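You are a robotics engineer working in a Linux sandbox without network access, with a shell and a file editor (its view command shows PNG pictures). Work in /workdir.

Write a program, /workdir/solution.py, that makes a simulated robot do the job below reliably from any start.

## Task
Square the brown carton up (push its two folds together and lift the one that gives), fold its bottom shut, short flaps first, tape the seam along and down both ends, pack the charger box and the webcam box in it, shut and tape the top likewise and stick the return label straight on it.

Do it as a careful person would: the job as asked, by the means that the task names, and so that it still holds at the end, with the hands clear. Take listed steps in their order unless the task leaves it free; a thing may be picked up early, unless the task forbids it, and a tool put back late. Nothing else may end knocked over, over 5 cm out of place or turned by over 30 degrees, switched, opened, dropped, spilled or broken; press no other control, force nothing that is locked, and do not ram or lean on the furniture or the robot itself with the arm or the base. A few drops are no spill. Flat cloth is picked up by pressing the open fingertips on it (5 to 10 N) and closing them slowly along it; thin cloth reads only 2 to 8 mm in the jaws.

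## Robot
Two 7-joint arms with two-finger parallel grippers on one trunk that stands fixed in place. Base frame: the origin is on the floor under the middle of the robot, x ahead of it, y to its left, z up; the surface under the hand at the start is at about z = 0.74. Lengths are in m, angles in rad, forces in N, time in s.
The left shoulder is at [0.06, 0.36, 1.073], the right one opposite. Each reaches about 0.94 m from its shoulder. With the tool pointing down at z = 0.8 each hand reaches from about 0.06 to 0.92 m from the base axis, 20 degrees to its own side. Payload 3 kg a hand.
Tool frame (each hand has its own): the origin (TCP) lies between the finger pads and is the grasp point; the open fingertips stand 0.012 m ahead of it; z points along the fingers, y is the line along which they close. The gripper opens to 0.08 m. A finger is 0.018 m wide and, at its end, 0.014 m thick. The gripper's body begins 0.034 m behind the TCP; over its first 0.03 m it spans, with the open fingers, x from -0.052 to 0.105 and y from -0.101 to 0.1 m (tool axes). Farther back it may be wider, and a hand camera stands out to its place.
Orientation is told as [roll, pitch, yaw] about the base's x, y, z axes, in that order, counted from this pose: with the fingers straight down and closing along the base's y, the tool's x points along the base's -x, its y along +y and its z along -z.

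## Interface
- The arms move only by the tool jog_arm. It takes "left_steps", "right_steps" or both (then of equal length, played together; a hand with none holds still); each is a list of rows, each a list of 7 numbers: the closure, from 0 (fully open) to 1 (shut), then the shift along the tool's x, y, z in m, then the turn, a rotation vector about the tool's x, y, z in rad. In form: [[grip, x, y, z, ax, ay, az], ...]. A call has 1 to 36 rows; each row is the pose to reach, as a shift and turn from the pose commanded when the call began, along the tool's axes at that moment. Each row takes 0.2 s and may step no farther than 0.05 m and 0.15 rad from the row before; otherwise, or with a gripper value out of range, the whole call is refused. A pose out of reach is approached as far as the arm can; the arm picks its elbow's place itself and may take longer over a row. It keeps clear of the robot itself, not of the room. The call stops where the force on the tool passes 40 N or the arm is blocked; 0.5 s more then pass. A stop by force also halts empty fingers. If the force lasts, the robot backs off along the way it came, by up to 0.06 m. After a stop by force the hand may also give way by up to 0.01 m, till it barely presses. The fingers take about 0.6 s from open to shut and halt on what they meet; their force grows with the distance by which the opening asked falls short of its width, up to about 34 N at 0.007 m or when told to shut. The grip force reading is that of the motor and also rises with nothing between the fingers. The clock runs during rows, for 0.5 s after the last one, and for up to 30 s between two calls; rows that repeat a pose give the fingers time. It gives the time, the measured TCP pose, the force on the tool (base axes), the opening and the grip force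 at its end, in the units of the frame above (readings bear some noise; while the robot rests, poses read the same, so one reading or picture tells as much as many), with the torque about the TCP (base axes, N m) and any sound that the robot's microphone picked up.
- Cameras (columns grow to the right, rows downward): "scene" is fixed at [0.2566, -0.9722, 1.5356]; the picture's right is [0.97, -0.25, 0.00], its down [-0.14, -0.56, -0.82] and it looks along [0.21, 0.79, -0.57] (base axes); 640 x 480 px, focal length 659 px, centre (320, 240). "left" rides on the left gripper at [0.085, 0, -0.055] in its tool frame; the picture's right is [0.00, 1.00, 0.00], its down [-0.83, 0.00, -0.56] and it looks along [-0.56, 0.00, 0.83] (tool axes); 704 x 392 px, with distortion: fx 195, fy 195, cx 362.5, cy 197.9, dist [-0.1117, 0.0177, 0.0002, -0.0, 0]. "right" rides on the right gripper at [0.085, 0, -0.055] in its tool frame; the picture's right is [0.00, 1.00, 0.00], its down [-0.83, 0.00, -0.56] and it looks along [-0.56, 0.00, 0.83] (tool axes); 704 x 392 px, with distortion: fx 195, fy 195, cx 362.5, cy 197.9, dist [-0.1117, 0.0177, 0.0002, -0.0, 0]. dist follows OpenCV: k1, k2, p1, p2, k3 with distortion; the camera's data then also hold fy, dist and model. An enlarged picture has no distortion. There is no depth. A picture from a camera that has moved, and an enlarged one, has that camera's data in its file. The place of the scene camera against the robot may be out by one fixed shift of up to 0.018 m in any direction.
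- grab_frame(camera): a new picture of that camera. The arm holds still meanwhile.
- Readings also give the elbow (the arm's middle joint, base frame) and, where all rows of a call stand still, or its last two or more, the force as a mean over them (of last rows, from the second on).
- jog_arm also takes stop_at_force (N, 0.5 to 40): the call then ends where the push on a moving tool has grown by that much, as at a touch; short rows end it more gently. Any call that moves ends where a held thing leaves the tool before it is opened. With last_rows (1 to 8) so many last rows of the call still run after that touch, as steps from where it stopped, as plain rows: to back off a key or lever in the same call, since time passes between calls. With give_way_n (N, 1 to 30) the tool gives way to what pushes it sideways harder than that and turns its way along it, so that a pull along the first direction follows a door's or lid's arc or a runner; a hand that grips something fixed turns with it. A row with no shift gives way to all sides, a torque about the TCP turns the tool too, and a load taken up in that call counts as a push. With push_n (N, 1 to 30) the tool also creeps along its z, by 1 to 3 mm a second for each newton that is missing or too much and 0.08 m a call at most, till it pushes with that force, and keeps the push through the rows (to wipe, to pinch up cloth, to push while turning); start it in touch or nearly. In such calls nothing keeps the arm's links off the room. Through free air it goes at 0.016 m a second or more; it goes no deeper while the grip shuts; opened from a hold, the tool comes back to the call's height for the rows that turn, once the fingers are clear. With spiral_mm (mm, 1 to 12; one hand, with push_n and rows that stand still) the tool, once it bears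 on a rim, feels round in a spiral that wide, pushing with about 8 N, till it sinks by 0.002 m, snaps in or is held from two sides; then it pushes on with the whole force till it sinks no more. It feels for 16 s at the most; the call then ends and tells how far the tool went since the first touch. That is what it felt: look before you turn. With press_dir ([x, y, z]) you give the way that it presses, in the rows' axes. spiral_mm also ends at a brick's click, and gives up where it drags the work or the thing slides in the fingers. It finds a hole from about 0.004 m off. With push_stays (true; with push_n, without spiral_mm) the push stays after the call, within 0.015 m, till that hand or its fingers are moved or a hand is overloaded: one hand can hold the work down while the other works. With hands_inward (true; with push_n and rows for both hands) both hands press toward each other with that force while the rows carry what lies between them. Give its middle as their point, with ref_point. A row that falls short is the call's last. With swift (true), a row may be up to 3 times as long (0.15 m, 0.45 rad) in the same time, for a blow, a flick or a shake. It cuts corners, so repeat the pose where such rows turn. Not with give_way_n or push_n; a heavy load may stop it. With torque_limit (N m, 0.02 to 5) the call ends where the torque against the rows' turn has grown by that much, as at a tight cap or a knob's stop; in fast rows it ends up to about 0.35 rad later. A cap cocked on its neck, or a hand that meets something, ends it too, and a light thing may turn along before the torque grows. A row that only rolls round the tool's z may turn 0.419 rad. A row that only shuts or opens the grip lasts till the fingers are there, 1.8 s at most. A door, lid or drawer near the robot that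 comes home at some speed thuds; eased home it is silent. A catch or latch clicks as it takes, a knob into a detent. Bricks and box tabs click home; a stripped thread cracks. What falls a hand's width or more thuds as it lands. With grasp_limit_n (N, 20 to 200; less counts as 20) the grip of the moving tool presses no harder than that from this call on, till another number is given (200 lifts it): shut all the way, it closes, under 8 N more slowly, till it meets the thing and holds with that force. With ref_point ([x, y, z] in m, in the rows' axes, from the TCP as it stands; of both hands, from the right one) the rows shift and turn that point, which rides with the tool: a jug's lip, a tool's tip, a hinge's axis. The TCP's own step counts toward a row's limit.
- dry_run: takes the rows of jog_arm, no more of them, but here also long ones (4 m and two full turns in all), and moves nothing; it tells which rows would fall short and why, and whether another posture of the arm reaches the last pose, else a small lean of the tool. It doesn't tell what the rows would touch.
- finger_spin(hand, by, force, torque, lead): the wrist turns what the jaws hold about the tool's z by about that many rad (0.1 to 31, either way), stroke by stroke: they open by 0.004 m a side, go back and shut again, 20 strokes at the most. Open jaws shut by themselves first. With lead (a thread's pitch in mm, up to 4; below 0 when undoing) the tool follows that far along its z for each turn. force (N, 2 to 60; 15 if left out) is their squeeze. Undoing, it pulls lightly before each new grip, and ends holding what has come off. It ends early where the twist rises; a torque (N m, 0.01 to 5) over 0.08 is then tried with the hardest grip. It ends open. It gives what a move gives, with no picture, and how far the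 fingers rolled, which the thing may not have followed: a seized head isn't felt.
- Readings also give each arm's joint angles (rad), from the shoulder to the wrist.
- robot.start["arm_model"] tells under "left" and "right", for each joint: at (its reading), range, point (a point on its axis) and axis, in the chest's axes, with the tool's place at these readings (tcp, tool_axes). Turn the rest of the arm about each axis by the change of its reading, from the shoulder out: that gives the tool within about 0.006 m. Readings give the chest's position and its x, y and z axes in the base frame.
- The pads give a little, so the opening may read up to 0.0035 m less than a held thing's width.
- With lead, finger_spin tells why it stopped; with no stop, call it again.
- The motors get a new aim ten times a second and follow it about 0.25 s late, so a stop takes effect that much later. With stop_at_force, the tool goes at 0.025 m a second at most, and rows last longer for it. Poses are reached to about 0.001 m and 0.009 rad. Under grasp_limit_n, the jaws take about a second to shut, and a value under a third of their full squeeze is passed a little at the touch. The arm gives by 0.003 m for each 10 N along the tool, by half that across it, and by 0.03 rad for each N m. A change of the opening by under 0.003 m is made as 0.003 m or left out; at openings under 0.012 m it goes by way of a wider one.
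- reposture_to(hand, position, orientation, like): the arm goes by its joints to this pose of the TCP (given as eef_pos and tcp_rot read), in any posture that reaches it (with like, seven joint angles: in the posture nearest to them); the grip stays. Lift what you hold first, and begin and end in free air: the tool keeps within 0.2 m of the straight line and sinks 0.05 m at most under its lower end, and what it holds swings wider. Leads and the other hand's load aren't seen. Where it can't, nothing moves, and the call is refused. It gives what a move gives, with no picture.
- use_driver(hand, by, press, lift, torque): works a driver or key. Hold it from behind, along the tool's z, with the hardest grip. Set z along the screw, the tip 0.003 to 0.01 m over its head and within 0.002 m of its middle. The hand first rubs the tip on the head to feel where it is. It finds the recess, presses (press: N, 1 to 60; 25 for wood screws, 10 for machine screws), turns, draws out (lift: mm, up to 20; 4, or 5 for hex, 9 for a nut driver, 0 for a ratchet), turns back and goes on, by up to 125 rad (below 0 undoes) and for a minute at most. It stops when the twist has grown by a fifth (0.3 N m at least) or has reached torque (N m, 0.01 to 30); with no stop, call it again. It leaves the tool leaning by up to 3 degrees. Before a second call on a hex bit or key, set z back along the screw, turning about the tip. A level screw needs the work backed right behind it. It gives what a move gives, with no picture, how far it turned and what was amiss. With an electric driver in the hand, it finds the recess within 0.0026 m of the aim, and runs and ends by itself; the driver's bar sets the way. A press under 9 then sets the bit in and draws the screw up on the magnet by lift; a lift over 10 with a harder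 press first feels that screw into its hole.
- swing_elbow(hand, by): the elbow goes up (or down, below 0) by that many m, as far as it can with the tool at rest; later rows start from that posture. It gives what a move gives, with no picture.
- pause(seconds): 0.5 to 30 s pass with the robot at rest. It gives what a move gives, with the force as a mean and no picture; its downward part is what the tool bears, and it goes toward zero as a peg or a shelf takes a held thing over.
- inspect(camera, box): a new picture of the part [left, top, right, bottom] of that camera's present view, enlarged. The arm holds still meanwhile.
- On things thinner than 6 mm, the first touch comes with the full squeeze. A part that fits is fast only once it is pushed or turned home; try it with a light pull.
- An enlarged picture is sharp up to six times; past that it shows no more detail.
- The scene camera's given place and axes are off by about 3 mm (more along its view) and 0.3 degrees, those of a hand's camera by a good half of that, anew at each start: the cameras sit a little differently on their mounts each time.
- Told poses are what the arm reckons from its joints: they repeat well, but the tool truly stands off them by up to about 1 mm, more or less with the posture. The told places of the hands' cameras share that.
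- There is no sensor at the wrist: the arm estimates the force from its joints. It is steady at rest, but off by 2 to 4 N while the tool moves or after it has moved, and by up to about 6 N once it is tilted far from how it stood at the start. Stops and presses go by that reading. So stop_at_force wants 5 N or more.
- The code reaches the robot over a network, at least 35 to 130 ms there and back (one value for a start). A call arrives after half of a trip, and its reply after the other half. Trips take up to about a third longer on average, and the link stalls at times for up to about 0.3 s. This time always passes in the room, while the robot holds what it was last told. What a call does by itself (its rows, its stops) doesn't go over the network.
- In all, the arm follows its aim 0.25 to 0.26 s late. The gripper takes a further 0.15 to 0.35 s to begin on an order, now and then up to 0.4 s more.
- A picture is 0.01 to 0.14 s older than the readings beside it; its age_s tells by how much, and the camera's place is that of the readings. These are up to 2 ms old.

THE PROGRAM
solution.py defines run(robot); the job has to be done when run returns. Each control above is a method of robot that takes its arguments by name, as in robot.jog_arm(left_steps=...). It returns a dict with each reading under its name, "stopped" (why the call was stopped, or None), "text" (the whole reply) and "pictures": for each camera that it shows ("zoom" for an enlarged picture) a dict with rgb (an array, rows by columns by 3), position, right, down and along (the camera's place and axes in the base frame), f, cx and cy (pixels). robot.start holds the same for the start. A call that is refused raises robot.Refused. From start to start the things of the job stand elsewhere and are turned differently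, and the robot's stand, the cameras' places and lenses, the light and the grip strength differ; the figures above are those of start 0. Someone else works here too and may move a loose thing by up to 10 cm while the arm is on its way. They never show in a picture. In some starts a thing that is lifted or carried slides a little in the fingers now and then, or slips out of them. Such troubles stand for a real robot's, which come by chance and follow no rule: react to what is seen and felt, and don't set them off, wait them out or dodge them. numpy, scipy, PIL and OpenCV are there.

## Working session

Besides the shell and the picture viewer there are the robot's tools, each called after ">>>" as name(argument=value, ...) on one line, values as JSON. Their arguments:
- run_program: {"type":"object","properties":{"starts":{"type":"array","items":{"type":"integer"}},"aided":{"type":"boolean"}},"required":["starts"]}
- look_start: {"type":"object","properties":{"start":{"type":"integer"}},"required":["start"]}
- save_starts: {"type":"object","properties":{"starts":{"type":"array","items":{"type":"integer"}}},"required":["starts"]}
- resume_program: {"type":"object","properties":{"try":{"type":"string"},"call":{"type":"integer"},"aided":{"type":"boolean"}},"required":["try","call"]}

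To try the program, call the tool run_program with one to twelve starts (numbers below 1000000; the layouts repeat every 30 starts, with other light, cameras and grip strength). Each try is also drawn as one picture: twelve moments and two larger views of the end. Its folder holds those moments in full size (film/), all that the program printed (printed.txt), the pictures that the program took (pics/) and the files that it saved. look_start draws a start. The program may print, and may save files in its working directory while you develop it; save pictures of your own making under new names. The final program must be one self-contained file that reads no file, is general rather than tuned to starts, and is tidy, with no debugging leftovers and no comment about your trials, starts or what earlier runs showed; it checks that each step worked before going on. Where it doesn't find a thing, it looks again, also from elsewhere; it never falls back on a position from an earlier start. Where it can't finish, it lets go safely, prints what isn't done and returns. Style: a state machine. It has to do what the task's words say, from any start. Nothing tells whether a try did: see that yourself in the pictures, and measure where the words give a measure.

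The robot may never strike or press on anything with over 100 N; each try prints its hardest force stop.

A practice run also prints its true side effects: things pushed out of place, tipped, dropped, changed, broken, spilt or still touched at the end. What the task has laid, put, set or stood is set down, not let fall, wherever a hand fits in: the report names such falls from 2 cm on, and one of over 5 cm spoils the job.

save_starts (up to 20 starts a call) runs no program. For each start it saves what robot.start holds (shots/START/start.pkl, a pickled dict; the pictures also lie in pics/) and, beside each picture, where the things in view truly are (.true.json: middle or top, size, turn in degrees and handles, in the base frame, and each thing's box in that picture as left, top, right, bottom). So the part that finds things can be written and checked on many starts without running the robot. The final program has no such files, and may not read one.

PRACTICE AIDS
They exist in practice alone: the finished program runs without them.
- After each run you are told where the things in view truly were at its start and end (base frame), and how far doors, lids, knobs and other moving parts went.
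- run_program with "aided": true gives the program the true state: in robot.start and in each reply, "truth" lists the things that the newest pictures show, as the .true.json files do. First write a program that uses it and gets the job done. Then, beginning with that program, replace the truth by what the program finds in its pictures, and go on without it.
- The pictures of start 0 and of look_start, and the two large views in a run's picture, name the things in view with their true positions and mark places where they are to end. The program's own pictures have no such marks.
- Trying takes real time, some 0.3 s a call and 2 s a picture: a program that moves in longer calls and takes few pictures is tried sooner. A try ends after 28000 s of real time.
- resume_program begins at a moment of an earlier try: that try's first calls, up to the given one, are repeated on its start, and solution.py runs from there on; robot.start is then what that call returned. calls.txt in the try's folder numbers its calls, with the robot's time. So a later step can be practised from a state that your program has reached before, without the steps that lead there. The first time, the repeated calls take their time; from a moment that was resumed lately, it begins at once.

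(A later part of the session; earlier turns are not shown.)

>>> run_program(starts=[420029,420027,420012,420001,420002,420003,420004,420005,420009,420017,420023,420019])

```text
start 420029: the program ran to its end; ended at 1189 s after 680 calls; force stops 0; side effects: none; picture: runs/079_start420029/film.png
truly, at the start (base frame, m): brown carton middle [0.42, -0.105, 0.742], turned -90.0 degrees; charger box middle [0.335, 0.115, 0.758], turned -86.0 degrees; brown carton inside top [0.375, -0.105, 0.818], turned -90.0 degrees; webcam box middle [0.468, 0.131, 0.76], turned -57.0 degrees; return label middle [0.6, 0.135, 0.815], turned -90.0 degrees; label feeder middle [0.626, 0.135, 0.777], turned -90.0 degrees; carton leaflet middle [0.709, -0.18, 0.882], turned -90.0 degrees; brown carton back top flap middle [0.509, -0.255, 0.751], turned to 0.0 degrees (shut 90.0, open 0.0); brown carton back wall middle [0.42, -0.255, 0.751], turned to 178.0 degrees (shut 90.0, open 0.0); brown carton right top flap middle [0.505, -0.29, 0.744], turned to -0.0 degrees (shut 90.0, open 0.0); brown carton front top flap middle [0.509, -0.105, 0.742], turned to 0.0 degrees (shut 90.0, open 0.0); brown carton right wall middle [0.42, -0.29, 0.744], turned to 2.0 degrees (shut 90.0, open 0.0); brown carton left top flap middle [0.505, -0.07, 0.748], turned to 0.0 degrees (shut 90.0, open 0.0); brown carton left wall middle [0.42, -0.07, 0.748], turned to 2.0 degrees (shut 90.0, open 0.0); brown carton back bottom flap middle [0.331, -0.255, 0.751], turned to 0.0 degrees (shut 90.0, open 0.0); brown carton right bottom flap middle [0.335, -0.29, 0.744], turned to -0.0 degrees (shut 90.0, open 0.0)
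truly, at the end (base frame, m): brown carton middle [0.463, -0.247, 0.792], turned -109.0 degrees; return label middle [0.418, -0.235, 0.845], turned 161.0 degrees; brown carton right top flap middle [0.364, -0.295, 0.837], turned to 92.6 degrees (shut 90.0, open 0.0); brown carton front top flap middle [0.427, -0.235, 0.843], turned to 90.3 degrees (shut 90.0, open 0.0); brown carton right wall middle [0.353, -0.331, 0.792], turned to 87.5 degrees (shut 90.0, open 0.0); red tape gun middle [0.452, -0.474, 0.769], turned 4.0 degrees; brown carton back top flap middle [0.352, -0.216, 0.843], turned to 90.2 degrees (shut 90.0, open 0.0)
truly, parts that move: brown carton back top flap turns from 90 (shut) to 0 (open) degrees: 0 at the start, -88 to 90.3 on the way, 90.2 at the end; brown carton back wall turns from 90 (shut) to 0 (open) degrees: 178 at the start, 45.2 to 178 on the way, 92.5 at the end; brown carton right top flap turns from 90 (shut) to 0 (open) degrees: -0 at the start, -0.1 to 152.7 on the way, 92.6 at the end; brown carton front top flap turns from 90 (shut) to 0 (open) degrees: 0 at the start, -87.9 to 90.4 on the way, 90.3 at the end; brown carton right wall turns from 90 (shut) to 0 (open) degrees: 2 at the start, 2 to 134.8 on the way, 87.5 at the end; brown carton left top flap turns from 90 (shut) to 0 (open) degrees: 0 at the start, -0.1 to 145.6 on the way, 90 at the end; brown carton left wall turns from 90 (shut) to 0 (open) degrees: 2 at the start, 2 to 134.8 on the way, 87.5 at the end; brown carton back bottom flap turns from 90 (shut) to 0 (open) degrees: 0 at the start, -2.2 to 90.5 on the way, 90 at the end
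85 not seen webcam box 0.53
394 STOP stopped in row 7 (left hand): the held thing left the tool; the comman
take_box: a move was stopped: stopped in row 7 (left hand): the held thing left the tool; the commanded pose is now the measured one
@ 394 check_box: the webcam box is not in the carton
@ 404 Done.
end 680 check_label 1051s

start 420027: the program ran to its end; ended at 1141 s after 643 calls; force stops 0; side effects: none; picture: runs/079_start420027/film.png
truly, at the start (base frame, m): brown carton middle [0.449, -0.045, 0.742], turned -67.0 degrees; charger box middle [0.34, 0.186, 0.758], turned 86.0 degrees; brown carton inside top [0.408, -0.063, 0.818], turned -67.0 degrees; webcam box middle [0.436, 0.153, 0.76], turned -80.0 degrees; return label middle [0.664, 0.172, 0.815], turned -76.0 degrees; carton leaflet middle [0.762, -0.139, 0.882], turned -90.0 degrees; brown carton back top flap middle [0.59, -0.147, 0.751], turned to 0.0 degrees (shut 90.0, open 0.0); brown carton back wall middle [0.509, -0.183, 0.751], turned to 178.0 degrees (shut 90.0, open 0.0); brown carton right wall middle [0.523, -0.215, 0.744], turned to 2.0 degrees (shut 90.0, open 0.0); label feeder middle [0.689, 0.178, 0.777], turned -76.0 degrees; brown carton front top flap middle [0.531, -0.01, 0.742], turned to 0.0 degrees (shut 90.0, open 0.0); red tape gun middle [0.495, -0.383, 0.769], turned 13.0 degrees; brown carton right bottom flap middle [0.445, -0.249, 0.744], turned to -0.0 degrees (shut 90.0, open 0.0); brown carton back bottom flap middle [0.427, -0.218, 0.751], turned to 0.0 degrees (shut 90.0, open 0.0); brown carton left top flap middle [0.513, 0.021, 0.748], turned to 0.0 degrees (shut 90.0, open 0.0); brown carton left wall middle [0.435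, -0.013, 0.748], turned to 2.0 degrees (shut 90.0, open 0.0)
truly, at the end (base frame, m): brown carton middle [0.462, -0.213, 0.792], turned -98.0 degrees; return label middle [0.41, -0.21, 0.845], turned 172.0 degrees; brown carton right top flap middle [0.374, -0.278, 0.837], turned to 93.0 degrees (shut 90.0, open 0.0); brown carton right wall middle [0.37, -0.316, 0.792], turned to 87.5 degrees (shut 90.0, open 0.0); brown carton front top flap middle [0.424, -0.208, 0.843], turned to 90.3 degrees (shut 90.0, open 0.0); brown carton back top flap middle [0.347, -0.204, 0.843], turned to 90.2 degrees (shut 90.0, open 0.0); red tape gun middle [0.494, -0.399, 0.769], turned 14.0 degrees
truly, parts that move: brown carton back top flap turns from 90 (shut) to 0 (open) degrees: 0 at the start, -91.7 to 90.3 on the way, 90.2 at the end; brown carton back wall turns from 90 (shut) to 0 (open) degrees: 178 at the start, 45 to 178 on the way, 92.5 at the end; brown carton right wall turns from 90 (shut) to 0 (open) degrees: 2 at the start, 2 to 135 on the way, 87.5 at the end; brown carton front top flap turns from 90 (shut) to 0 (open) degrees: 0 at the start, -86.7 to 90.3 on the way, 90.3 at the end; brown carton right bottom flap turns from 90 (shut) to 0 (open) degrees: -0 at the start, -0.2 to 158 on the way, 92.8 at the end; brown carton back bottom flap turns from 90 (shut) to 0 (open) degrees: 0 at the start, -1.5 to 90.5 on the way, 90 at the end; brown carton left top flap turns from 90 (shut) to 0 (open) degrees: 0 at the start, -1 to 147 on the way, 90 at the end; brown carton left wall turns from 90 (shut) to 0 (open) degrees: 2 at the start, 2 to 135 on the way, 87.5 at the end
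Done.
end 642 check_label 1010s

start 420012: the program ran to its end; ended at 1185 s after 667 calls; force stops 0; side effects: none; picture: runs/079_start420012/film.png
truly, at the start (base frame, m): brown carton middle [0.508, -0.163, 0.742], turned -97.0 degrees; charger box middle [0.385, 0.124, 0.758], turned -172.0 degrees; brown carton inside top [0.464, -0.157, 0.818], turned -97.0 degrees; webcam box middle [0.436, 0.017, 0.76], turned 145.0 degrees; return label middle [0.56, 0.076, 0.815], turned -78.0 degrees; label feeder middle [0.586, 0.081, 0.777], turned -78.0 degrees; brown carton back bottom flap middle [0.401, -0.301, 0.751], turned to 0.0 degrees (shut 90.0, open 0.0); brown carton back wall middle [0.489, -0.312, 0.751], turned to 178.0 degrees (shut 90.0, open 0.0); brown carton back top flap middle [0.577, -0.323, 0.751], turned to 0.0 degrees (shut 90.0, open 0.0); red tape gun middle [0.481, -0.5, 0.769], turned 0.0 degrees; brown carton front bottom flap middle [0.42, -0.152, 0.742], turned to 0.0 degrees (shut 90.0, open 0.0); brown carton left bottom flap middle [0.428, -0.118, 0.748], turned to 0.0 degrees (shut 90.0, open 0.0); brown carton left wall middle [0.513, -0.128, 0.748], turned to 2.0 degrees (shut 90.0, open 0.0); brown carton front top flap middle [0.596, -0.174, 0.742], turned to 0.0 degrees (shut 90.0, open 0.0); brown carton left top flap middle [0.597, -0.139, 0.748], turned to 0.0 degrees (shut 90.0, open 0.0); carton leaflet middle [0.759, -0.285, 0.882], turned -90.0 degrees
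truly, at the end (base frame, m): return label middle [0.418, -0.213, 0.845], turned 170.0 degrees; brown carton right top flap middle [0.377, -0.274, 0.838], turned to 91.5 degrees (shut 90.0, open 0.0); brown carton right wall middle [0.372, -0.312, 0.792], turned to 87.6 degrees (shut 90.0, open 0.0); red tape gun middle [0.481, -0.497, 0.769], turned 1.0 degrees; brown carton front top flap middle [0.43, -0.205, 0.843], turned to 90.3 degrees (shut 90.0, open 0.0); brown carton back top flap middle [0.353, -0.198, 0.843], turned to 90.1 degrees (shut 90.0, open 0.0)
truly, parts that move: brown carton back bottom flap turns from 90 (shut) to 0 (open) degrees: 0 at the start, -2.4 to 90.5 on the way, 90 at the end; brown carton back wall turns from 90 (shut) to 0 (open) degrees: 178 at the start, 45 to 178 on the way, 92.4 at the end; brown carton back top flap turns from 90 (shut) to 0 (open) degrees: 0 at the start, -87 to 90.3 on the way, 90.1 at the end; brown carton front bottom flap turns from 90 (shut) to 0 (open) degrees: 0 at the start, -1.4 to 90.4 on the way, 90 at the end; brown carton left bottom flap turns from 90 (shut) to 0 (open) degrees: 0 at the start, -0.2 to 145.7 on the way, 89.7 at the end; brown carton left wall turns from 90 (shut) to 0 (open) degrees: 2 at the start, 2 to 135 on the way, 87.6 at the end; brown carton front top flap turns from 90 (shut) to 0 (open) degrees: 0 at the start, -87.7 to 90.3 on the way, 90.3 at the end; brown carton left top flap turns from 90 (shut) to 0 (open) degrees: 0 at the start, 0 to 145.9 on the way, 90 at the end
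476 STOP stopped in row 4 (right hand): the held thing left the tool; the comma
take_gun: a move was stopped: stopped in row 4 (right hand): the held thing left the tool; the commanded pose is now the measured one
@ 476 Done.
end 667 check_label 1010s

start 420001: the program ran to its end; ended at 1106 s after 632 calls; force stops 0; side effects: none; picture: runs/079_start420001/film.png
truly, at the start (base frame, m): brown carton middle [0.513, -0.145, 0.742], turned -92.0 degrees; charger box middle [0.387, 0.052, 0.758], turned -104.0 degrees; brown carton inside top [0.468, -0.144, 0.818], turned -92.0 degrees; webcam box middle [0.574, 0.069, 0.76], turned 10.0 degrees; return label middle [0.7, 0.083, 0.815], turned -101.0 degrees; brown carton back wall middle [0.507, -0.295, 0.751], turned to 178.0 degrees (shut 90.0, open 0.0); brown carton back top flap middle [0.595, -0.299, 0.751], turned to 0.0 degrees (shut 90.0, open 0.0); brown carton back bottom flap middle [0.418, -0.291, 0.751], turned to 0.0 degrees (shut 90.0, open 0.0); carton leaflet middle [0.746, -0.245, 0.882], turned -90.0 degrees; red tape gun middle [0.488, -0.498, 0.769], turned 15.0 degrees; brown carton front top flap middle [0.602, -0.149, 0.742], turned to 0.0 degrees (shut 90.0, open 0.0); brown carton left wall middle [0.514, -0.11, 0.748], turned to 2.0 degrees (shut 90.0, open 0.0); brown carton front bottom flap middle [0.424, -0.142, 0.742], turned to 0.0 degrees (shut 90.0, open 0.0); brown carton left top flap middle [0.599, -0.114, 0.748], turned to 0.0 degrees (shut 90.0, open 0.0); brown carton left bottom flap middle [0.43, -0.107, 0.748], turned to 0.0 degrees (shut 90.0, open 0.0); label feeder middle [0.726, 0.078, 0.777], turned -101.0 degrees
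truly, at the end (base frame, m): brown carton middle [0.461, -0.209, 0.792], turned -99.0 degrees; return label middle [0.415, -0.21, 0.845], turned 169.0 degrees; brown carton right top flap middle [0.371, -0.272, 0.838], turned to 92.3 degrees (shut 90.0, open 0.0); brown carton right wall middle [0.366, -0.31, 0.792], turned to 87.5 degrees (shut 90.0, open 0.0); red tape gun middle [0.485, -0.498, 0.769], turned 17.0 degrees; brown carton front top flap middle [0.423, -0.203, 0.843], turned to 90.3 degrees (shut 90.0, open 0.0); brown carton back top flap middle [0.346, -0.197, 0.843], turned to 90.2 degrees (shut 90.0, open 0.0)
truly, parts that move: brown carton back wall turns from 90 (shut) to 0 (open) degrees: 178 at the start, 45.1 to 178 on the way, 92.5 at the end; brown carton back top flap turns from 90 (shut) to 0 (open) degrees: 0 at the start, -86.8 to 90.4 on the way, 90.2 at the end; brown carton back bottom flap turns from 90 (shut) to 0 (open) degrees: 0 at the start, -1.5 to 90.5 on the way, 90 at the end; brown carton front top flap turns from 90 (shut) to 0 (open) degrees: 0 at the start, -90.1 to 90.3 on the way, 90.3 at the end; brown carton left wall turns from 90 (shut) to 0 (open) degrees: 2 at the start, 2 to 134.9 on the way, 87.5 at the end; brown carton front bottom flap turns from 90 (shut) to 0 (open) degrees: 0 at the start, -1.5 to 90.3 on the way, 90 at the end; brown carton left top flap turns from 90 (shut) to 0 (open) degrees: 0 at the start, -0.6 to 146.4 on the way, 90 at the end; brown carton left bottom flap turns from 90 (shut) to 0 (open) degrees: 0 at the start, 0 to 146.8 on the way, 89.7 at the end
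Done.
end 632 check_label 954s

start 420002: the program ran to its end; ended at 1103 s after 597 calls; force stops 0; side effects: none; picture: runs/079_start420002/film.png
truly, at the start (base frame, m): brown carton middle [0.42, -0.155, 0.742], turned -90.0 degrees; charger box middle [0.318, 0.068, 0.758], turned 16.0 degrees; brown carton inside top [0.375, -0.155, 0.818], turned -90.0 degrees; webcam box middle [0.474, 0.054, 0.76], turned 136.0 degrees; return label middle [0.6, 0.085, 0.815], turned -90.0 degrees; label feeder middle [0.626, 0.085, 0.777], turned -90.0 degrees; carton leaflet middle [0.709, -0.23, 0.882], turned -90.0 degrees; brown carton back top flap middle [0.509, -0.305, 0.751], turned to 0.0 degrees (shut 90.0, open 0.0); brown carton right top flap middle [0.505, -0.34, 0.744], turned to -0.0 degrees (shut 90.0, open 0.0); brown carton back wall middle [0.42, -0.305, 0.751], turned to 178.0 degrees (shut 90.0, open 0.0); brown carton right wall middle [0.42, -0.34, 0.744], turned to 2.0 degrees (shut 90.0, open 0.0); red tape gun middle [0.454, -0.526, 0.769], turned 2.0 degrees; brown carton front top flap middle [0.509, -0.155, 0.742], turned to 0.0 degrees (shut 90.0, open 0.0); brown carton left top flap middle [0.505, -0.12, 0.748], turned to 0.0 degrees (shut 90.0, open 0.0); brown carton back bottom flap middle [0.331, -0.305, 0.751], turned to 0.0 degrees (shut 90.0, open 0.0); brown carton right bottom flap middle [0.335, -0.34, 0.744], turned to -0.0 degrees (shut 90.0, open 0.0)
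truly, at the end (base frame, m): brown carton middle [0.469, -0.26, 0.792], turned -107.0 degrees; return label middle [0.425, -0.249, 0.845], turned 162.0 degrees; brown carton right top flap middle [0.371, -0.31, 0.837], turned to 92.6 degrees (shut 90.0, open 0.0); brown carton front top flap middle [0.432, -0.248, 0.843], turned to 90.3 degrees (shut 90.0, open 0.0); brown carton right wall middle [0.361, -0.347, 0.792], turned to 87.4 degrees (shut 90.0, open 0.0); brown carton back top flap middle [0.357, -0.232, 0.843], turned to 90.2 degrees (shut 90.0, open 0.0); red tape gun middle [0.458, -0.525, 0.769], turned 4.0 degrees; brown carton left top flap middle [0.418, -0.17, 0.839], turned to 90.4 degrees (shut 90.0, open 0.0)
truly, parts that move: brown carton back top flap turns from 90 (shut) to 0 (open) degrees: 0 at the start, -87.4 to 90.4 on the way, 90.2 at the end; brown carton right top flap turns from 90 (shut) to 0 (open) degrees: -0 at the start, -0.4 to 152.6 on the way, 92.6 at the end; brown carton back wall turns from 90 (shut) to 0 (open) degrees: 178 at the start, 45 to 178 on the way, 92.6 at the end; brown carton right wall turns from 90 (shut) to 0 (open) degrees: 2 at the start, 2 to 135 on the way, 87.4 at the end; brown carton front top flap turns from 90 (shut) to 0 (open) degrees: 0 at the start, -88 to 90.3 on the way, 90.3 at the end; brown carton left top flap turns from 90 (shut) to 0 (open) degrees: 0 at the start, 0 to 148.8 on the way, 90.4 at the end; brown carton back bottom flap turns from 90 (shut) to 0 (open) degrees: 0 at the start, -1.9 to 90.5 on the way, 90 at the end; brown carton right bottom flap turns from 90 (shut) to 0 (open) degrees: -0 at the start, -0.3 to 159.5 on the way, 93.8 at the end
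Done.
end 596 check_label 949s

start 420003: the program ran to its end; ended at 1150 s after 623 calls; force stops 0; side effects: none; picture: runs/079_start420003/film.png
truly, at the start (base frame, m): brown carton middle [0.512, -0.016, 0.742], turned -101.0 degrees; charger box middle [0.372, 0.227, 0.758], turned 146.0 degrees; brown carton inside top [0.469, -0.007, 0.818], turned -101.0 degrees; webcam box middle [0.534, 0.265, 0.76], turned -33.0 degrees; return label middle [0.65, 0.235, 0.815], turned -90.0 degrees; brown carton back wall middle [0.483, -0.162, 0.751], turned to 178.0 degrees (shut 90.0, open 0.0); brown carton back top flap middle [0.57, -0.18, 0.751], turned to 0.0 degrees (shut 90.0, open 0.0); brown carton left wall middle [0.519, 0.019, 0.748], turned to 2.0 degrees (shut 90.0, open 0.0); brown carton front top flap middle [0.599, -0.033, 0.742], turned to 0.0 degrees (shut 90.0, open 0.0); brown carton right wall middle [0.476, -0.197, 0.744], turned to 2.0 degrees (shut 90.0, open 0.0); brown carton back bottom flap middle [0.396, -0.145, 0.751], turned to 0.0 degrees (shut 90.0, open 0.0); brown carton left top flap middle [0.603, 0.002, 0.748], turned to 0.0 degrees (shut 90.0, open 0.0); brown carton front bottom flap middle [0.425, 0.002, 0.742], turned to 0.0 degrees (shut 90.0, open 0.0); brown carton right top flap middle [0.559, -0.214, 0.744], turned to -0.0 degrees (shut 90.0, open 0.0); carton leaflet middle [0.759, -0.08, 0.882], turned -90.0 degrees; brown carton left bottom flap middle [0.436, 0.036, 0.748], turned to 0.0 degrees (shut 90.0, open 0.0)
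truly, at the end (base frame, m): brown carton middle [0.481, -0.214, 0.792], turned -107.0 degrees; return label middle [0.436, -0.205, 0.845], turned 163.0 degrees; brown carton right top flap middle [0.383, -0.264, 0.837], turned to 93.2 degrees (shut 90.0, open 0.0); brown carton right wall middle [0.373, -0.3, 0.792], turned to 87.6 degrees (shut 90.0, open 0.0); brown carton front top flap middle [0.444, -0.202, 0.843], turned to 90.3 degrees (shut 90.0, open 0.0); red tape gun middle [0.504, -0.411, 0.769], turned 4.0 degrees; brown carton back top flap middle [0.369, -0.185, 0.843], turned to 90.1 degrees (shut 90.0, open 0.0)
truly, parts that move: brown carton back wall turns from 90 (shut) to 0 (open) degrees: 178 at the start, 45 to 178 on the way, 92.4 at the end; brown carton back top flap turns from 90 (shut) to 0 (open) degrees: 0 at the start, -87.3 to 90.3 on the way, 90.1 at the end; brown carton left wall turns from 90 (shut) to 0 (open) degrees: 2 at the start, 2 to 135 on the way, 87.6 at the end; brown carton front top flap turns from 90 (shut) to 0 (open) degrees: 0 at the start, -88.2 to 90.3 on the way, 90.3 at the end; brown carton right wall turns from 90 (shut) to 0 (open) degrees: 2 at the start, 2 to 135 on the way, 87.6 at the end; brown carton back bottom flap turns from 90 (shut) to 0 (open) degrees: 0 at the start, -2.1 to 90.5 on the way, 90 at the end; brown carton left top flap turns from 90 (shut) to 0 (open) degrees: 0 at the start, 0 to 144.8 on the way, 90 at the end; brown carton front bottom flap turns from 90 (shut) to 0 (open) degrees: 0 at the start, -1.4 to 90.4 on the way, 90 at the end
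Done.
end 623 check_label 1021s

start 420004: the program ran to its end; ended at 1112 s after 635 calls; force stops 0; side effects: none; picture: runs/079_start420004/film.png
truly, at the start (base frame, m): brown carton middle [0.464, -0.104, 0.742], turned -95.0 degrees; charger box middle [0.355, 0.106, 0.758], turned 99.0 degrees; brown carton inside top [0.42, -0.101, 0.818], turned -95.0 degrees; webcam box middle [0.509, 0.125, 0.76], turned -123.0 degrees; return label middle [0.625, 0.132, 0.815], turned -86.0 degrees; carton leaflet middle [0.71, -0.182, 0.882], turned -91.0 degrees; brown carton back top flap middle [0.541, -0.261, 0.751], turned to 0.0 degrees (shut 90.0, open 0.0); brown carton back wall middle [0.452, -0.254, 0.751], turned to 178.0 degrees (shut 90.0, open 0.0); brown carton front top flap middle [0.553, -0.112, 0.742], turned to 0.0 degrees (shut 90.0, open 0.0); label feeder middle [0.651, 0.134, 0.777], turned -86.0 degrees; brown carton left top flap middle [0.552, -0.076, 0.748], turned to 0.0 degrees (shut 90.0, open 0.0); red tape gun middle [0.451, -0.439, 0.769], turned 7.0 degrees; brown carton left wall middle [0.467, -0.069, 0.748], turned to 2.0 degrees (shut 90.0, open 0.0); brown carton back bottom flap middle [0.364, -0.247, 0.751], turned to 0.0 degrees (shut 90.0, open 0.0); brown carton front bottom flap middle [0.376, -0.097, 0.742], turned to 0.0 degrees (shut 90.0, open 0.0); brown carton left bottom flap middle [0.383, -0.063, 0.748], turned to 0.0 degrees (shut 90.0, open 0.0)
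truly, at the end (base frame, m): return label middle [0.425, -0.236, 0.845], turned 162.0 degrees; brown carton right top flap middle [0.372, -0.297, 0.836], turned to 94.4 degrees (shut 90.0, open 0.0); brown carton front top flap middle [0.434, -0.237, 0.843], turned to 90.3 degrees (shut 90.0, open 0.0); brown carton right wall middle [0.361, -0.334, 0.792], turned to 87.9 degrees (shut 90.0, open 0.0); red tape gun middle [0.45, -0.44, 0.769], turned 9.0 degrees; brown carton back top flap middle [0.359, -0.218, 0.843], turned to 90.2 degrees (shut 90.0, open 0.0)
truly, parts that move: brown carton back top flap turns from 90 (shut) to 0 (open) degrees: 0 at the start, -87.6 to 90.3 on the way, 90.2 at the end; brown carton back wall turns from 90 (shut) to 0 (open) degrees: 178 at the start, 46.7 to 178 on the way, 92.1 at the end; brown carton front top flap turns from 90 (shut) to 0 (open) degrees: 0 at the start, -87.8 to 90.3 on the way, 90.3 at the end; brown carton left top flap turns from 90 (shut) to 0 (open) degrees: 0 at the start, -0.5 to 142.7 on the way, 90 at the end; brown carton left wall turns from 90 (shut) to 0 (open) degrees: 2 at the start, 2 to 133.3 on the way, 87.9 at the end; brown carton back bottom flap turns from 90 (shut) to 0 (open) degrees: 0 at the start, -2.1 to 90.5 on the way, 90 at the end; brown carton front bottom flap turns from 90 (shut) to 0 (open) degrees: 0 at the start, -1.4 to 90.4 on the way, 90 at the end; brown carton left bottom flap turns from 90 (shut) to 0 (open) degrees: 0 at the start, 0 to 144.7 on the way, 89.7 at the end
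Done.
end 635 check_label 964s

start 420005: the program ran to its end; ended at 1243 s after 687 calls; force stops 0; side effects: none; picture: runs/079_start420005/film.png
truly, at the start (base frame, m): brown carton middle [0.37, -0.147, 0.742], turned -75.0 degrees; charger box middle [0.34, 0.059, 0.758], turned 79.0 degrees; brown carton inside top [0.327, -0.159, 0.818], turned -75.0 degrees; webcam box middle [0.477, 0.07, 0.76], turned -173.0 degrees; return label middle [0.615, 0.084, 0.815], turned -108.0 degrees; carton leaflet middle [0.705, -0.298, 0.882], turned -88.0 degrees; brown carton back top flap middle [0.495, -0.269, 0.751], turned to 0.0 degrees (shut 90.0, open 0.0); brown carton back wall middle [0.409, -0.292, 0.751], turned to 178.0 degrees (shut 90.0, open 0.0); label feeder middle [0.639, 0.076, 0.777], turned -108.0 degrees; red tape gun middle [0.446, -0.48, 0.769], turned 0.0 degrees; brown carton back bottom flap middle [0.323, -0.315, 0.751], turned to 0.0 degrees (shut 90.0, open 0.0); brown carton front top flap middle [0.456, -0.124, 0.742], turned to 0.0 degrees (shut 90.0, open 0.0); brown carton left top flap middle [0.443, -0.091, 0.748], turned to 0.0 degrees (shut 90.0, open 0.0); brown carton left wall middle [0.361, -0.113, 0.748], turned to 2.0 degrees (shut 90.0, open 0.0); brown carton front bottom flap middle [0.284, -0.17, 0.742], turned to 0.0 degrees (shut 90.0, open 0.0); brown carton left bottom flap middle [0.279, -0.135, 0.748], turned to 0.0 degrees (shut 90.0, open 0.0)
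truly, at the end (base frame, m): return label middle [0.4, -0.179, 0.845], turned 170.0 degrees; brown carton right top flap middle [0.36, -0.241, 0.837], turned to 92.6 degrees (shut 90.0, open 0.0); red tape gun middle [0.446, -0.479, 0.769], turned 1.0 degrees; brown carton right wall middle [0.355, -0.279, 0.792], turned to 87.5 degrees (shut 90.0, open 0.0); brown carton front top flap middle [0.413, -0.172, 0.843], turned to 90.3 degrees (shut 90.0, open 0.0)
truly, parts that move: brown carton back top flap turns from 90 (shut) to 0 (open) degrees: 0 at the start, -87.8 to 90.3 on the way, 90.2 at the end; brown carton back wall turns from 90 (shut) to 0 (open) degrees: 178 at the start, 45.6 to 178 on the way, 92.5 at the end; brown carton back bottom flap turns from 90 (shut) to 0 (open) degrees: 0 at the start, -3.1 to 90.5 on the way, 90 at the end; brown carton front top flap turns from 90 (shut) to 0 (open) degrees: 0 at the start, -88.1 to 90.3 on the way, 90.3 at the end; brown carton left top flap turns from 90 (shut) to 0 (open) degrees: 0 at the start, 0 to 145 on the way, 90 at the end; brown carton left wall turns from 90 (shut) to 0 (open) degrees: 2 at the start, 2 to 134.4 on the way, 87.5 at the end; brown carton front bottom flap turns from 90 (shut) to 0 (open) degrees: 0 at the start, -1.4 to 90.3 on the way, 90 at the end; brown carton left bottom flap turns from 90 (shut) to 0 (open) degrees: 0 at the start, 0 to 145.6 on the way, 89.7 at the end
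335 not seen webcam box 0.53
take_box: a move was stopped: stopped in row 5 (left hand): the force on the tool changed by as much as was asked; the commanded pose now lies on the row's line, as far along as the tool got
@ 382 check_box: the charger box is not in the carton
@ 393 Done.
end 687 check_label 1036s

start 420009: the program ran to its end; ended at 1205 s after 653 calls; force stops 0; side effects: none; picture: runs/079_start420009/film.png
truly, at the start (base frame, m): brown carton middle [0.444, -0.065, 0.742], turned -96.0 degrees; charger box middle [0.355, 0.162, 0.758], turned -101.0 degrees; brown carton inside top [0.4, -0.06, 0.818], turned -96.0 degrees; webcam box middle [0.478, 0.191, 0.76], turned 60.0 degrees; return label middle [0.6, 0.185, 0.815], turned -90.0 degrees; brown carton back top flap middle [0.516, -0.224, 0.751], turned to 0.0 degrees (shut 90.0, open 0.0); carton leaflet middle [0.709, -0.13, 0.882], turned -90.0 degrees; brown carton back wall middle [0.428, -0.214, 0.751], turned to 178.0 degrees (shut 90.0, open 0.0); brown carton right top flap middle [0.509, -0.258, 0.744], turned to -0.0 degrees (shut 90.0, open 0.0); brown carton right wall middle [0.424, -0.249, 0.744], turned to 2.0 degrees (shut 90.0, open 0.0); brown carton front top flap middle [0.532, -0.075, 0.742], turned to 0.0 degrees (shut 90.0, open 0.0); brown carton left top flap middle [0.532, -0.039, 0.748], turned to 0.0 degrees (shut 90.0, open 0.0); brown carton left wall middle [0.448, -0.03, 0.748], turned to 2.0 degrees (shut 90.0, open 0.0); brown carton back bottom flap middle [0.34, -0.205, 0.751], turned to 0.0 degrees (shut 90.0, open 0.0); brown carton right bottom flap middle [0.34, -0.24, 0.744], turned to -0.0 degrees (shut 90.0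, open 0.0); brown carton front bottom flap middle [0.356, -0.056, 0.742], turned to 0.0 degrees (shut 90.0, open 0.0)
truly, at the end (base frame, m): brown carton middle [0.441, -0.074, 0.792], turned -98.0 degrees; return label middle [0.389, -0.073, 0.845], turned 172.0 degrees; red tape gun middle [0.456, -0.424, 0.769], turned 4.0 degrees
truly, parts that move: brown carton back top flap turns from 90 (shut) to 0 (open) degrees: 0 at the start, -88.7 to 90.4 on the way, 90.2 at the end; brown carton back wall turns from 90 (shut) to 0 (open) degrees: 178 at the start, 46.3 to 178 on the way, 92 at the end; brown carton right top flap turns from 90 (shut) to 0 (open) degrees: -0 at the start, -0.6 to 152.5 on the way, 92.4 at the end; brown carton right wall turns from 90 (shut) to 0 (open) degrees: 2 at the start, 2 to 133.7 on the way, 88 at the end; brown carton front top flap turns from 90 (shut) to 0 (open) degrees: 0 at the start, -88.5 to 90.3 on the way, 90.3 at the end; brown carton left top flap turns from 90 (shut) to 0 (open) degrees: 0 at the start, -0.8 to 146.3 on the way, 90 at the end; brown carton left wall turns from 90 (shut) to 0 (open) degrees: 2 at the start, 2 to 133.7 on the way, 88 at the end; brown carton back bottom flap turns from 90 (shut) to 0 (open) degrees: 0 at the start, -2.2 to 90.5 on the way, 90 at the end
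Done.
end 653 check_label 1030s

start 420017: the program ran to its end; ended at 1128 s after 626 calls; force stops 0; side effects: none; picture: runs/079_start420017/film.png
truly, at the start (base frame, m): brown carton middle [0.385, -0.066, 0.742], turned -89.0 degrees; charger box middle [0.392, 0.166, 0.758], turned -79.0 degrees; brown carton inside top [0.341, -0.067, 0.818], turned -89.0 degrees; webcam box middle [0.482, 0.139, 0.76], turned 79.0 degrees; return label middle [0.624, 0.162, 0.815], turned -78.0 degrees; carton leaflet middle [0.71, -0.134, 0.882], turned -91.0 degrees; label feeder middle [0.649, 0.168, 0.777], turned -78.0 degrees; brown carton back top flap middle [0.477, -0.214, 0.751], turned to 0.0 degrees (shut 90.0, open 0.0); brown carton right top flap middle [0.474, -0.249, 0.744], turned to -0.0 degrees (shut 90.0, open 0.0); brown carton front top flap middle [0.474, -0.064, 0.742], turned to 0.0 degrees (shut 90.0, open 0.0); brown carton left top flap middle [0.47, -0.029, 0.748], turned to 0.0 degrees (shut 90.0, open 0.0); brown carton back wall middle [0.388, -0.216, 0.751], turned to 178.0 degrees (shut 90.0, open 0.0); brown carton right wall middle [0.389, -0.251, 0.744], turned to 2.0 degrees (shut 90.0, open 0.0); red tape gun middle [0.43, -0.41, 0.769], turned 4.0 degrees; brown carton left wall middle [0.385, -0.031, 0.748], turned to 2.0 degrees (shut 90.0, open 0.0); brown carton back bottom flap middle [0.3, -0.217, 0.751], turned to 0.0 degrees (shut 90.0, open 0.0)
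truly, at the end (base frame, m): brown carton middle [0.451, -0.215, 0.792], turned -100.0 degrees; return label middle [0.405, -0.214, 0.845], turned 170.0 degrees; brown carton right top flap middle [0.36, -0.277, 0.836], turned to 94.1 degrees (shut 90.0, open 0.0); red tape gun middle [0.43, -0.424, 0.769], turned 6.0 degrees; brown carton right wall middle [0.355, -0.314, 0.792], turned to 87.7 degrees (shut 90.0, open 0.0); brown carton front top flap middle [0.413, -0.208, 0.843], turned to 90.3 degrees (shut 90.0, open 0.0); brown carton back top flap middle [0.336, -0.2, 0.843], turned to 90.2 degrees (shut 90.0, open 0.0)
truly, parts that move: brown carton back top flap turns from 90 (shut) to 0 (open) degrees: 0 at the start, -86.5 to 90.3 on the way, 90.2 at the end; brown carton right top flap turns from 90 (shut) to 0 (open) degrees: -0 at the start, -0 to 155.2 on the way, 94.1 at the end; brown carton front top flap turns from 90 (shut) to 0 (open) degrees: 0 at the start, -90.4 to 90.3 on the way, 90.3 at the end; brown carton left top flap turns from 90 (shut) to 0 (open) degrees: 0 at the start, -0.1 to 143.5 on the way, 90 at the end; brown carton back wall turns from 90 (shut) to 0 (open) degrees: 178 at the start, 45.2 to 178 on the way, 92.3 at the end; brown carton right wall turns from 90 (shut) to 0 (open) degrees: 2 at the start, 2 to 134.8 on the way, 87.7 at the end; brown carton left wall turns from 90 (shut) to 0 (open) degrees: 2 at the start, 2 to 134.8 on the way, 87.7 at the end; brown carton back bottom flap turns from 90 (shut) to 0 (open) degrees: 0 at the start, -2.3 to 90.4 on the way, 90 at the end
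Done.
end 626 check_label 985s

start 420023: the program ran to its end; ended at 849 s after 456 calls; force stops 0; side effects: none; picture: runs/079_start420023/film.png
truly, at the start (base frame, m): brown carton middle [0.633, -0.055, 0.742], turned -135.0 degrees; charger box middle [0.73, 0.165, 0.758], turned -140.0 degrees; brown carton inside top [0.601, -0.024, 0.818], turned -135.0 degrees; webcam box middle [0.804, 0.096, 0.76], turned 131.0 degrees; return label middle [0.849, -0.008, 0.815], turned -140.0 degrees; brown carton back top flap middle [0.589, -0.224, 0.751], turned to 0.0 degrees (shut 90.0, open 0.0); brown carton back wall middle [0.526, -0.161, 0.751], turned to 178.0 degrees (shut 90.0, open 0.0); brown carton back bottom flap middle [0.464, -0.098, 0.751], turned to 0.0 degrees (shut 90.0, open 0.0); brown carton right bottom flap middle [0.442, -0.125, 0.744], turned to -0.0 degrees (shut 90.0, open 0.0); red tape gun middle [0.409, -0.362, 0.769], turned -39.0 degrees; carton leaflet middle [0.798, -0.346, 0.882], turned -135.0 degrees; brown carton front top flap middle [0.695, -0.118, 0.742], turned to 0.0 degrees (shut 90.0, open 0.0); brown carton left top flap middle [0.717, -0.091, 0.748], turned to 0.0 degrees (shut 90.0, open 0.0); brown carton left wall middle [0.658, -0.03, 0.748], turned to 2.0 degrees (shut 90.0, open 0.0); brown carton left bottom flap middle [0.598, 0.03, 0.748], turned to 0.0 degrees (shut 90.0, open 0.0); brown carton front bottom flap middle [0.57, 0.008, 0.742], turned to 0.0 degrees (shut 90.0, open 0.0)
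truly, at the end (base frame, m): brown carton middle [0.598, -0.208, 0.792], turned -137.0 degrees; charger box middle [0.544, -0.155, 0.762], turned -48.0 degrees; webcam box middle [0.805, 0.097, 0.76], turned 131.0 degrees; return label middle [0.849, -0.008, 0.815], turned -140.0 degrees; brown carton right top flap middle [0.462, -0.229, 0.877], turned to 0.2 degrees (shut 90.0, open 0.0); red tape gun middle [0.409, -0.359, 0.769], turned -37.0 degrees; brown carton front top flap middle [0.618, -0.229, 0.867], turned to -50.4 degrees (shut 90.0, open 0.0)
truly, parts that move: brown carton back top flap turns from 90 (shut) to 0 (open) degrees: 0 at the start, -87.5 to 1.1 on the way, -50.4 at the end; brown carton back wall turns from 90 (shut) to 0 (open) degrees: 178 at the start, 45 to 178 on the way, 92.5 at the end; brown carton back bottom flap turns from 90 (shut) to 0 (open) degrees: 0 at the start, -1.8 to 90.4 on the way, 90 at the end; brown carton right bottom flap turns from 90 (shut) to 0 (open) degrees: -0 at the start, -0 to 159.4 on the way, 94 at the end; brown carton front top flap turns from 90 (shut) to 0 (open) degrees: 0 at the start, -87.4 to 1.5 on the way, -50.4 at the end; brown carton left top flap turns from 90 (shut) to 0 (open) degrees: 0 at the start, 0 to 0.1 on the way, 0.1 at the end; brown carton left wall turns from 90 (shut) to 0 (open) degrees: 2 at the start, 2 to 135 on the way, 87.5 at the end; brown carton left bottom flap turns from 90 (shut) to 0 (open) degrees: 0 at the start, 0 to 144.6 on the way, 89.9 at the end
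158 STOP stopped in row 5 (right hand): the held thing left the tool; the comma
take_gun: a move was stopped: stopped in row 5 (right hand): the held thing left the tool; the commanded pose is now the measured one
@ 158 168 take_gun tape gun moved [22. -9.] 0.79
take_gun: a move was stopped: a hand fell short of its aim
@ 182 stow_box: a move was stopped: a hand fell short of its aim
@ 435 stow_box: a move was stopped: a hand fell short of its aim
@ 438 stow_box: a move was stopped: a hand fell short of its aim
@ 440 stow_box: a move was stopped: a hand fell short of its aim
@ 442 Not done: pack the webcam box, fold the top, tape the top, put the tape gun back, stick the label
end 456 stow_box 825s

start 420019: the program ran to its end; ended at 1143 s after 635 calls; force stops 1, the hardest at 40 N; side effects: none; picture: runs/079_start420019/film.png
truly, at the start (base frame, m): brown carton middle [0.425, 0.009, 0.742], turned -100.0 degrees; charger box middle [0.313, 0.21, 0.758], turned -83.0 degrees; brown carton inside top [0.381, 0.016, 0.818], turned -100.0 degrees; webcam box middle [0.439, 0.198, 0.76], turned 129.0 degrees; return label middle [0.591, 0.209, 0.815], turned -83.0 degrees; carton leaflet middle [0.697, -0.084, 0.882], turned -89.0 degrees; brown carton back top flap middle [0.486, -0.155, 0.751], turned to 0.0 degrees (shut 90.0, open 0.0); brown carton front top flap middle [0.512, -0.007, 0.742], turned to 0.0 degrees (shut 90.0, open 0.0); brown carton right top flap middle [0.476, -0.188, 0.744], turned to -0.0 degrees (shut 90.0, open 0.0); brown carton left top flap middle [0.515, 0.028, 0.748], turned to 0.0 degrees (shut 90.0, open 0.0); brown carton back wall middle [0.399, -0.139, 0.751], turned to 178.0 degrees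 (shut 90.0, open 0.0); brown carton right wall middle [0.393, -0.174, 0.744], turned to 2.0 degrees (shut 90.0, open 0.0); brown carton left wall middle [0.431, 0.043, 0.748], turned to 2.0 degrees (shut 90.0, open 0.0); label feeder middle [0.617, 0.212, 0.777], turned -83.0 degrees; brown carton back bottom flap middle [0.311, -0.124, 0.751], turned to 0.0 degrees (shut 90.0, open 0.0); brown carton right bottom flap middle [0.309, -0.159, 0.744], turned to -0.0 degrees (shut 90.0, open 0.0)
truly, at the end (base frame, m): brown carton middle [0.44, -0.211, 0.792], turned -100.0 degrees; return label middle [0.395, -0.204, 0.845], turned 170.0 degrees; brown carton right top flap middle [0.35, -0.272, 0.837], turned to 93.4 degrees (shut 90.0, open 0.0); red tape gun middle [0.44, -0.409, 0.769], turned 7.0 degrees; brown carton right wall middle [0.344, -0.31, 0.792], turned to 88.0 degrees (shut 90.0, open 0.0); brown carton front top flap middle [0.403, -0.205, 0.843], turned to 90.3 degrees (shut 90.0, open 0.0); brown carton back top flap middle [0.326, -0.196, 0.843], turned to 90.1 degrees (shut 90.0, open 0.0)
truly, parts that move: brown carton back top flap turns from 90 (shut) to 0 (open) degrees: 0 at the start, -88.2 to 90.3 on the way, 90.1 at the end; brown carton front top flap turns from 90 (shut) to 0 (open) degrees: 0 at the start, -88 to 90.3 on the way, 90.3 at the end; brown carton right top flap turns from 90 (shut) to 0 (open) degrees: -0 at the start, -0 to 154 on the way, 93.4 at the end; brown carton left top flap turns from 90 (shut) to 0 (open) degrees: 0 at the start, -0.1 to 146.5 on the way, 90 at the end; brown carton back wall turns from 90 (shut) to 0 (open) degrees: 178 at the start, 45.4 to 178 on the way, 92 at the end; brown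 carton right wall turns from 90 (shut) to 0 (open) degrees: 2 at the start, 2 to 134.6 on the way, 88 at the end; brown carton left wall turns from 90 (shut) to 0 (open) degrees: 2 at the start, 2 to 134.6 on the way, 88 at the end; brown carton back bottom flap turns from 90 (shut) to 0 (open) degrees: 0 at the start, -2.5 to 90.5 on the way, 90 at the end
Done.
end 634 check_label 1050s
```

```bash
cd /workdir; r=runs/079_start420023; sed -n '/^\[158\]/,/^\[19[0-9]\] ==/p' $r/log.txt | grep -v " rep " | sed 's/FL\[[^]]*\] FR\[[^]]*\]//' | cut -c1-170 | head -40; echo ...; sed -n '/== free_box/,$p' $r/log.txt | grep -v " rep " | sed 's/FR\[[^]]*\]//' | cut -c1-170 | tail -62 | head -48; grep -h "passed its limit" runs/079*/log.txt | cut -c1-200;  grep -c REFUSED runs/079*/log.txt | tr '\n' ' '
```

```text
[158] TROUBLE <run_path>.Trouble: a move was stopped: stopped in row 5 (right hand): the held thing left the tool; the commanded pose is now the measured one
  [159] jog L  w 0.0562 0.0  
  [160] jog R  w 0.0562 0.0562  
  [161] jog LR  w 0.0562 0.0562  
[161] == take_gun t=326.8
  plan 0 0.42 right ('carton', 0)
  route 1.00 ['left', 'right']
  [166] jog R  w 0.0562 0.0562  
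  [167] jog R  w 0.0562 0.0562  
  [168] spy tape gun m=0.79 [ 0.339 -0.337] -34.7 ex=[] moved [22. -9.] 2.3
  plan 0 0.06 right joint limit
  route 1.00 ['right']
  [173] jog R  w 0.0562 0.0562  
  [174] jog R  w 0.0562 0.0562  
  [175] spy tape gun m=0.92 [ 0.337 -0.338] -34.5 ex=[] moved [-1. -2.] 0.1
  [176] jog R  w 0.0562 0.0562  
  [177] jog R  w 0.0562 0.0562  
  [178] jog R  w 0.0562 0.0218  
  grip force 41.0 0.0218
  [179] CHECK share red 0.5941754916792739
  [180] jog R  w 0.0562 0.0218  
  [181] CHECK share red 0.587792012057272
  [182] jog R  w 0.0562 0.0218  
[182] TROUBLE <run_path>.Trouble: a move was stopped: a hand fell short of its aim
  [183] jog LR  w 0.0562 0.0218  
[183] == take_gun t=362.7
[183] == check_grip t=362.7
  plan (-0.12, 60) 0.86 right joint limit
  route 0.95 ['left', 'right']
  [190] jog LR  w 0.0562 0.0218  
  [191] jog L  w 0.08 0.0218  
  [192] held gun m=0.72 roller [ 2.  0. -2.] c [94. 18. 28.] h [ 2.  0. 29.]
  [193] jog LR  w 0.08 0.0218  
  [194] spy carton m=1.10 [ 0.512 -0.119] -55.2 ex=[59. 54. 88. 88.] moved [-2.  0.] -0.2
[194] == tape t=379.9
...
  [400] spy charger box m=1.11 [0.73  0.166] 39.6 ex=[] moved [1. 2.] 0.6
  [401] jog L FL[0.9, 0.6, 3.1]  w 0.0733 0.0  
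  [402] jog L FL[0.1, -0.4, 3.5]  w 0.0733 0.0  
  [403] jog L FL[-1.3, 1.3, 3.1]  w 0.0538 0.0  
  [404] jog L FL[-0.2, -1.1, -1.9]  w 0.0538 0.0  
  [405] jog L FL[-0.1, -0.5, -3.3]  w 0.0538 0.0  
[405] == stow_box t=762.9
  [406] jog L FL[-0.6, 1.0, -2.5]  w 0.0538 0.0  
  [407] jog L FL[1.3, 0.8, -1.4]  w 0.0538 0.0  
  [408] jog L FL[-1.5, 0.9, -1.5]  w 0.0538 0.0  
  [409] jog L FL[-1.9, 0.2, -1.1]  w 0.0538 0.0  
  [410] jog L FL[-1.4, 0.2, 1.3]  w 0.0718 0.0  
  [411] jog L FL[1.6, 0.9, -0.5]  w 0.0718 0.0  
[411] == check_box t=776.9
  plan 0 0.98 right joint limit
  route 1.00 ['left', 'right']
  [416] jog LR FL[1.0, 1.2, -0.7]  w 0.0718 0.0  
  [418] spy carton m=0.99 [ 0.544 -0.154] -46.5 ex=[-51. -44.   4.  -0.] moved [0. 0.] 0.6
  [418] spy tape gun m=0.93 [ 0.325 -0.315] -36.2 ex=[] moved [-0. -0.] 0.2
  [418] spy label m=0.96 [ 0.849 -0.01 ] -49.9 ex=[] moved [-1. -1.] -4.2
  [418] spy charger box m=0.78 [ 0.543 -0.155] -48.2 ex=[] moved [-349. -128.] -87.8
  [418] spy webcam box m=1.02 [0.806 0.094] -45.5 ex=[] moved [-6. -2.] -0.8
  [418] CHECK share grey 0.2577072732714756
[418] == free_box t=783.5
  place[taking_place] 0.72 (array([0.806, 0.094]), -45) 0.1s
[418] == take_box t=783.5
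  plan (0, -1) 0.72 left ('label', 1)
  route 1.00 ['left', 'right']
  [427] jog L FL[-1.5, 0.3, 1.1]  w 0.0718 0.0  
  [428] jog L FL[-1.5, 0.2, 1.0]  w 0.0749 0.0  
  [429] spy webcam box m=0.98 [0.806 0.097] -48.8 ex=[] moved [-2.  2.] -3.4
  [430] jog L FL[-0.6, 1.0, 0.2]  w 0.0749 0.0  
  [431] jog L FL[-0.2, 0.2, 1.3]  w 0.0749 0.0  
  [432] jog L FL[-0.2, 0.9, 1.5]  w 0.0495 0.0  
  [433] jog L FL[-0.4, 1.4, -1.7]  w 0.0495 0.0  
  [434] jog L FL[-0.1, 2.0, -0.6]  w 0.0495 0.0  
[434] == stow_box t=810.9
  [435] jog L FL[-0.5, 2.9, 0.4]  w 0.0495 0.0  
[435] TROUBLE <run_path>.Trouble: a move was stopped: a hand fell short of its aim
  [436] jog R FL[-0.1, 1.7, 2.0]  w 0.0495 0.0566  
  [437] jog LR FL[1.6, 0.2, 0.4]  w 0.0495 0.0566  
[437] == check_box t=815.7
[437] == stow_box t=815.7
  [438] jog L FL[1.3, 0.7, -0.7]  w 0.0495 0.0566  
[438] TROUBLE <run_path>.Trouble: a move was stopped: a hand fell short of its aim
  [439] jog LR FL[0.5, 0.7, -1.6]  w 0.0495 0.0566  
[439] == check_box t=817.4
[439] == stow_box t=817.4
  [600] jog LR FL[4.1, 1.4, 3.2] FR[0.4, 1.1, -1.3] w 0.0004 0.0101  stopped in row 6 (right hand): the force on the tool passed its limit at 40 N (the readings are from after the stop); the commanded
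runs/079_start420001/log.txt:0 runs/079_start420002/log.txt:1 runs/079_start420003/log.txt:0 runs/079_start420004/log.txt:0 runs/079_start420005/log.txt:0 runs/079_start420009/log.txt:0 runs/079_start420012/log.txt:0 runs/079_start420017/log.txt:0 runs/079_start420019/log.txt:1 runs/079_start420023/log.txt:0 runs/079_start420027/log.txt:1 runs/079_start420029/log.txt:0 
```

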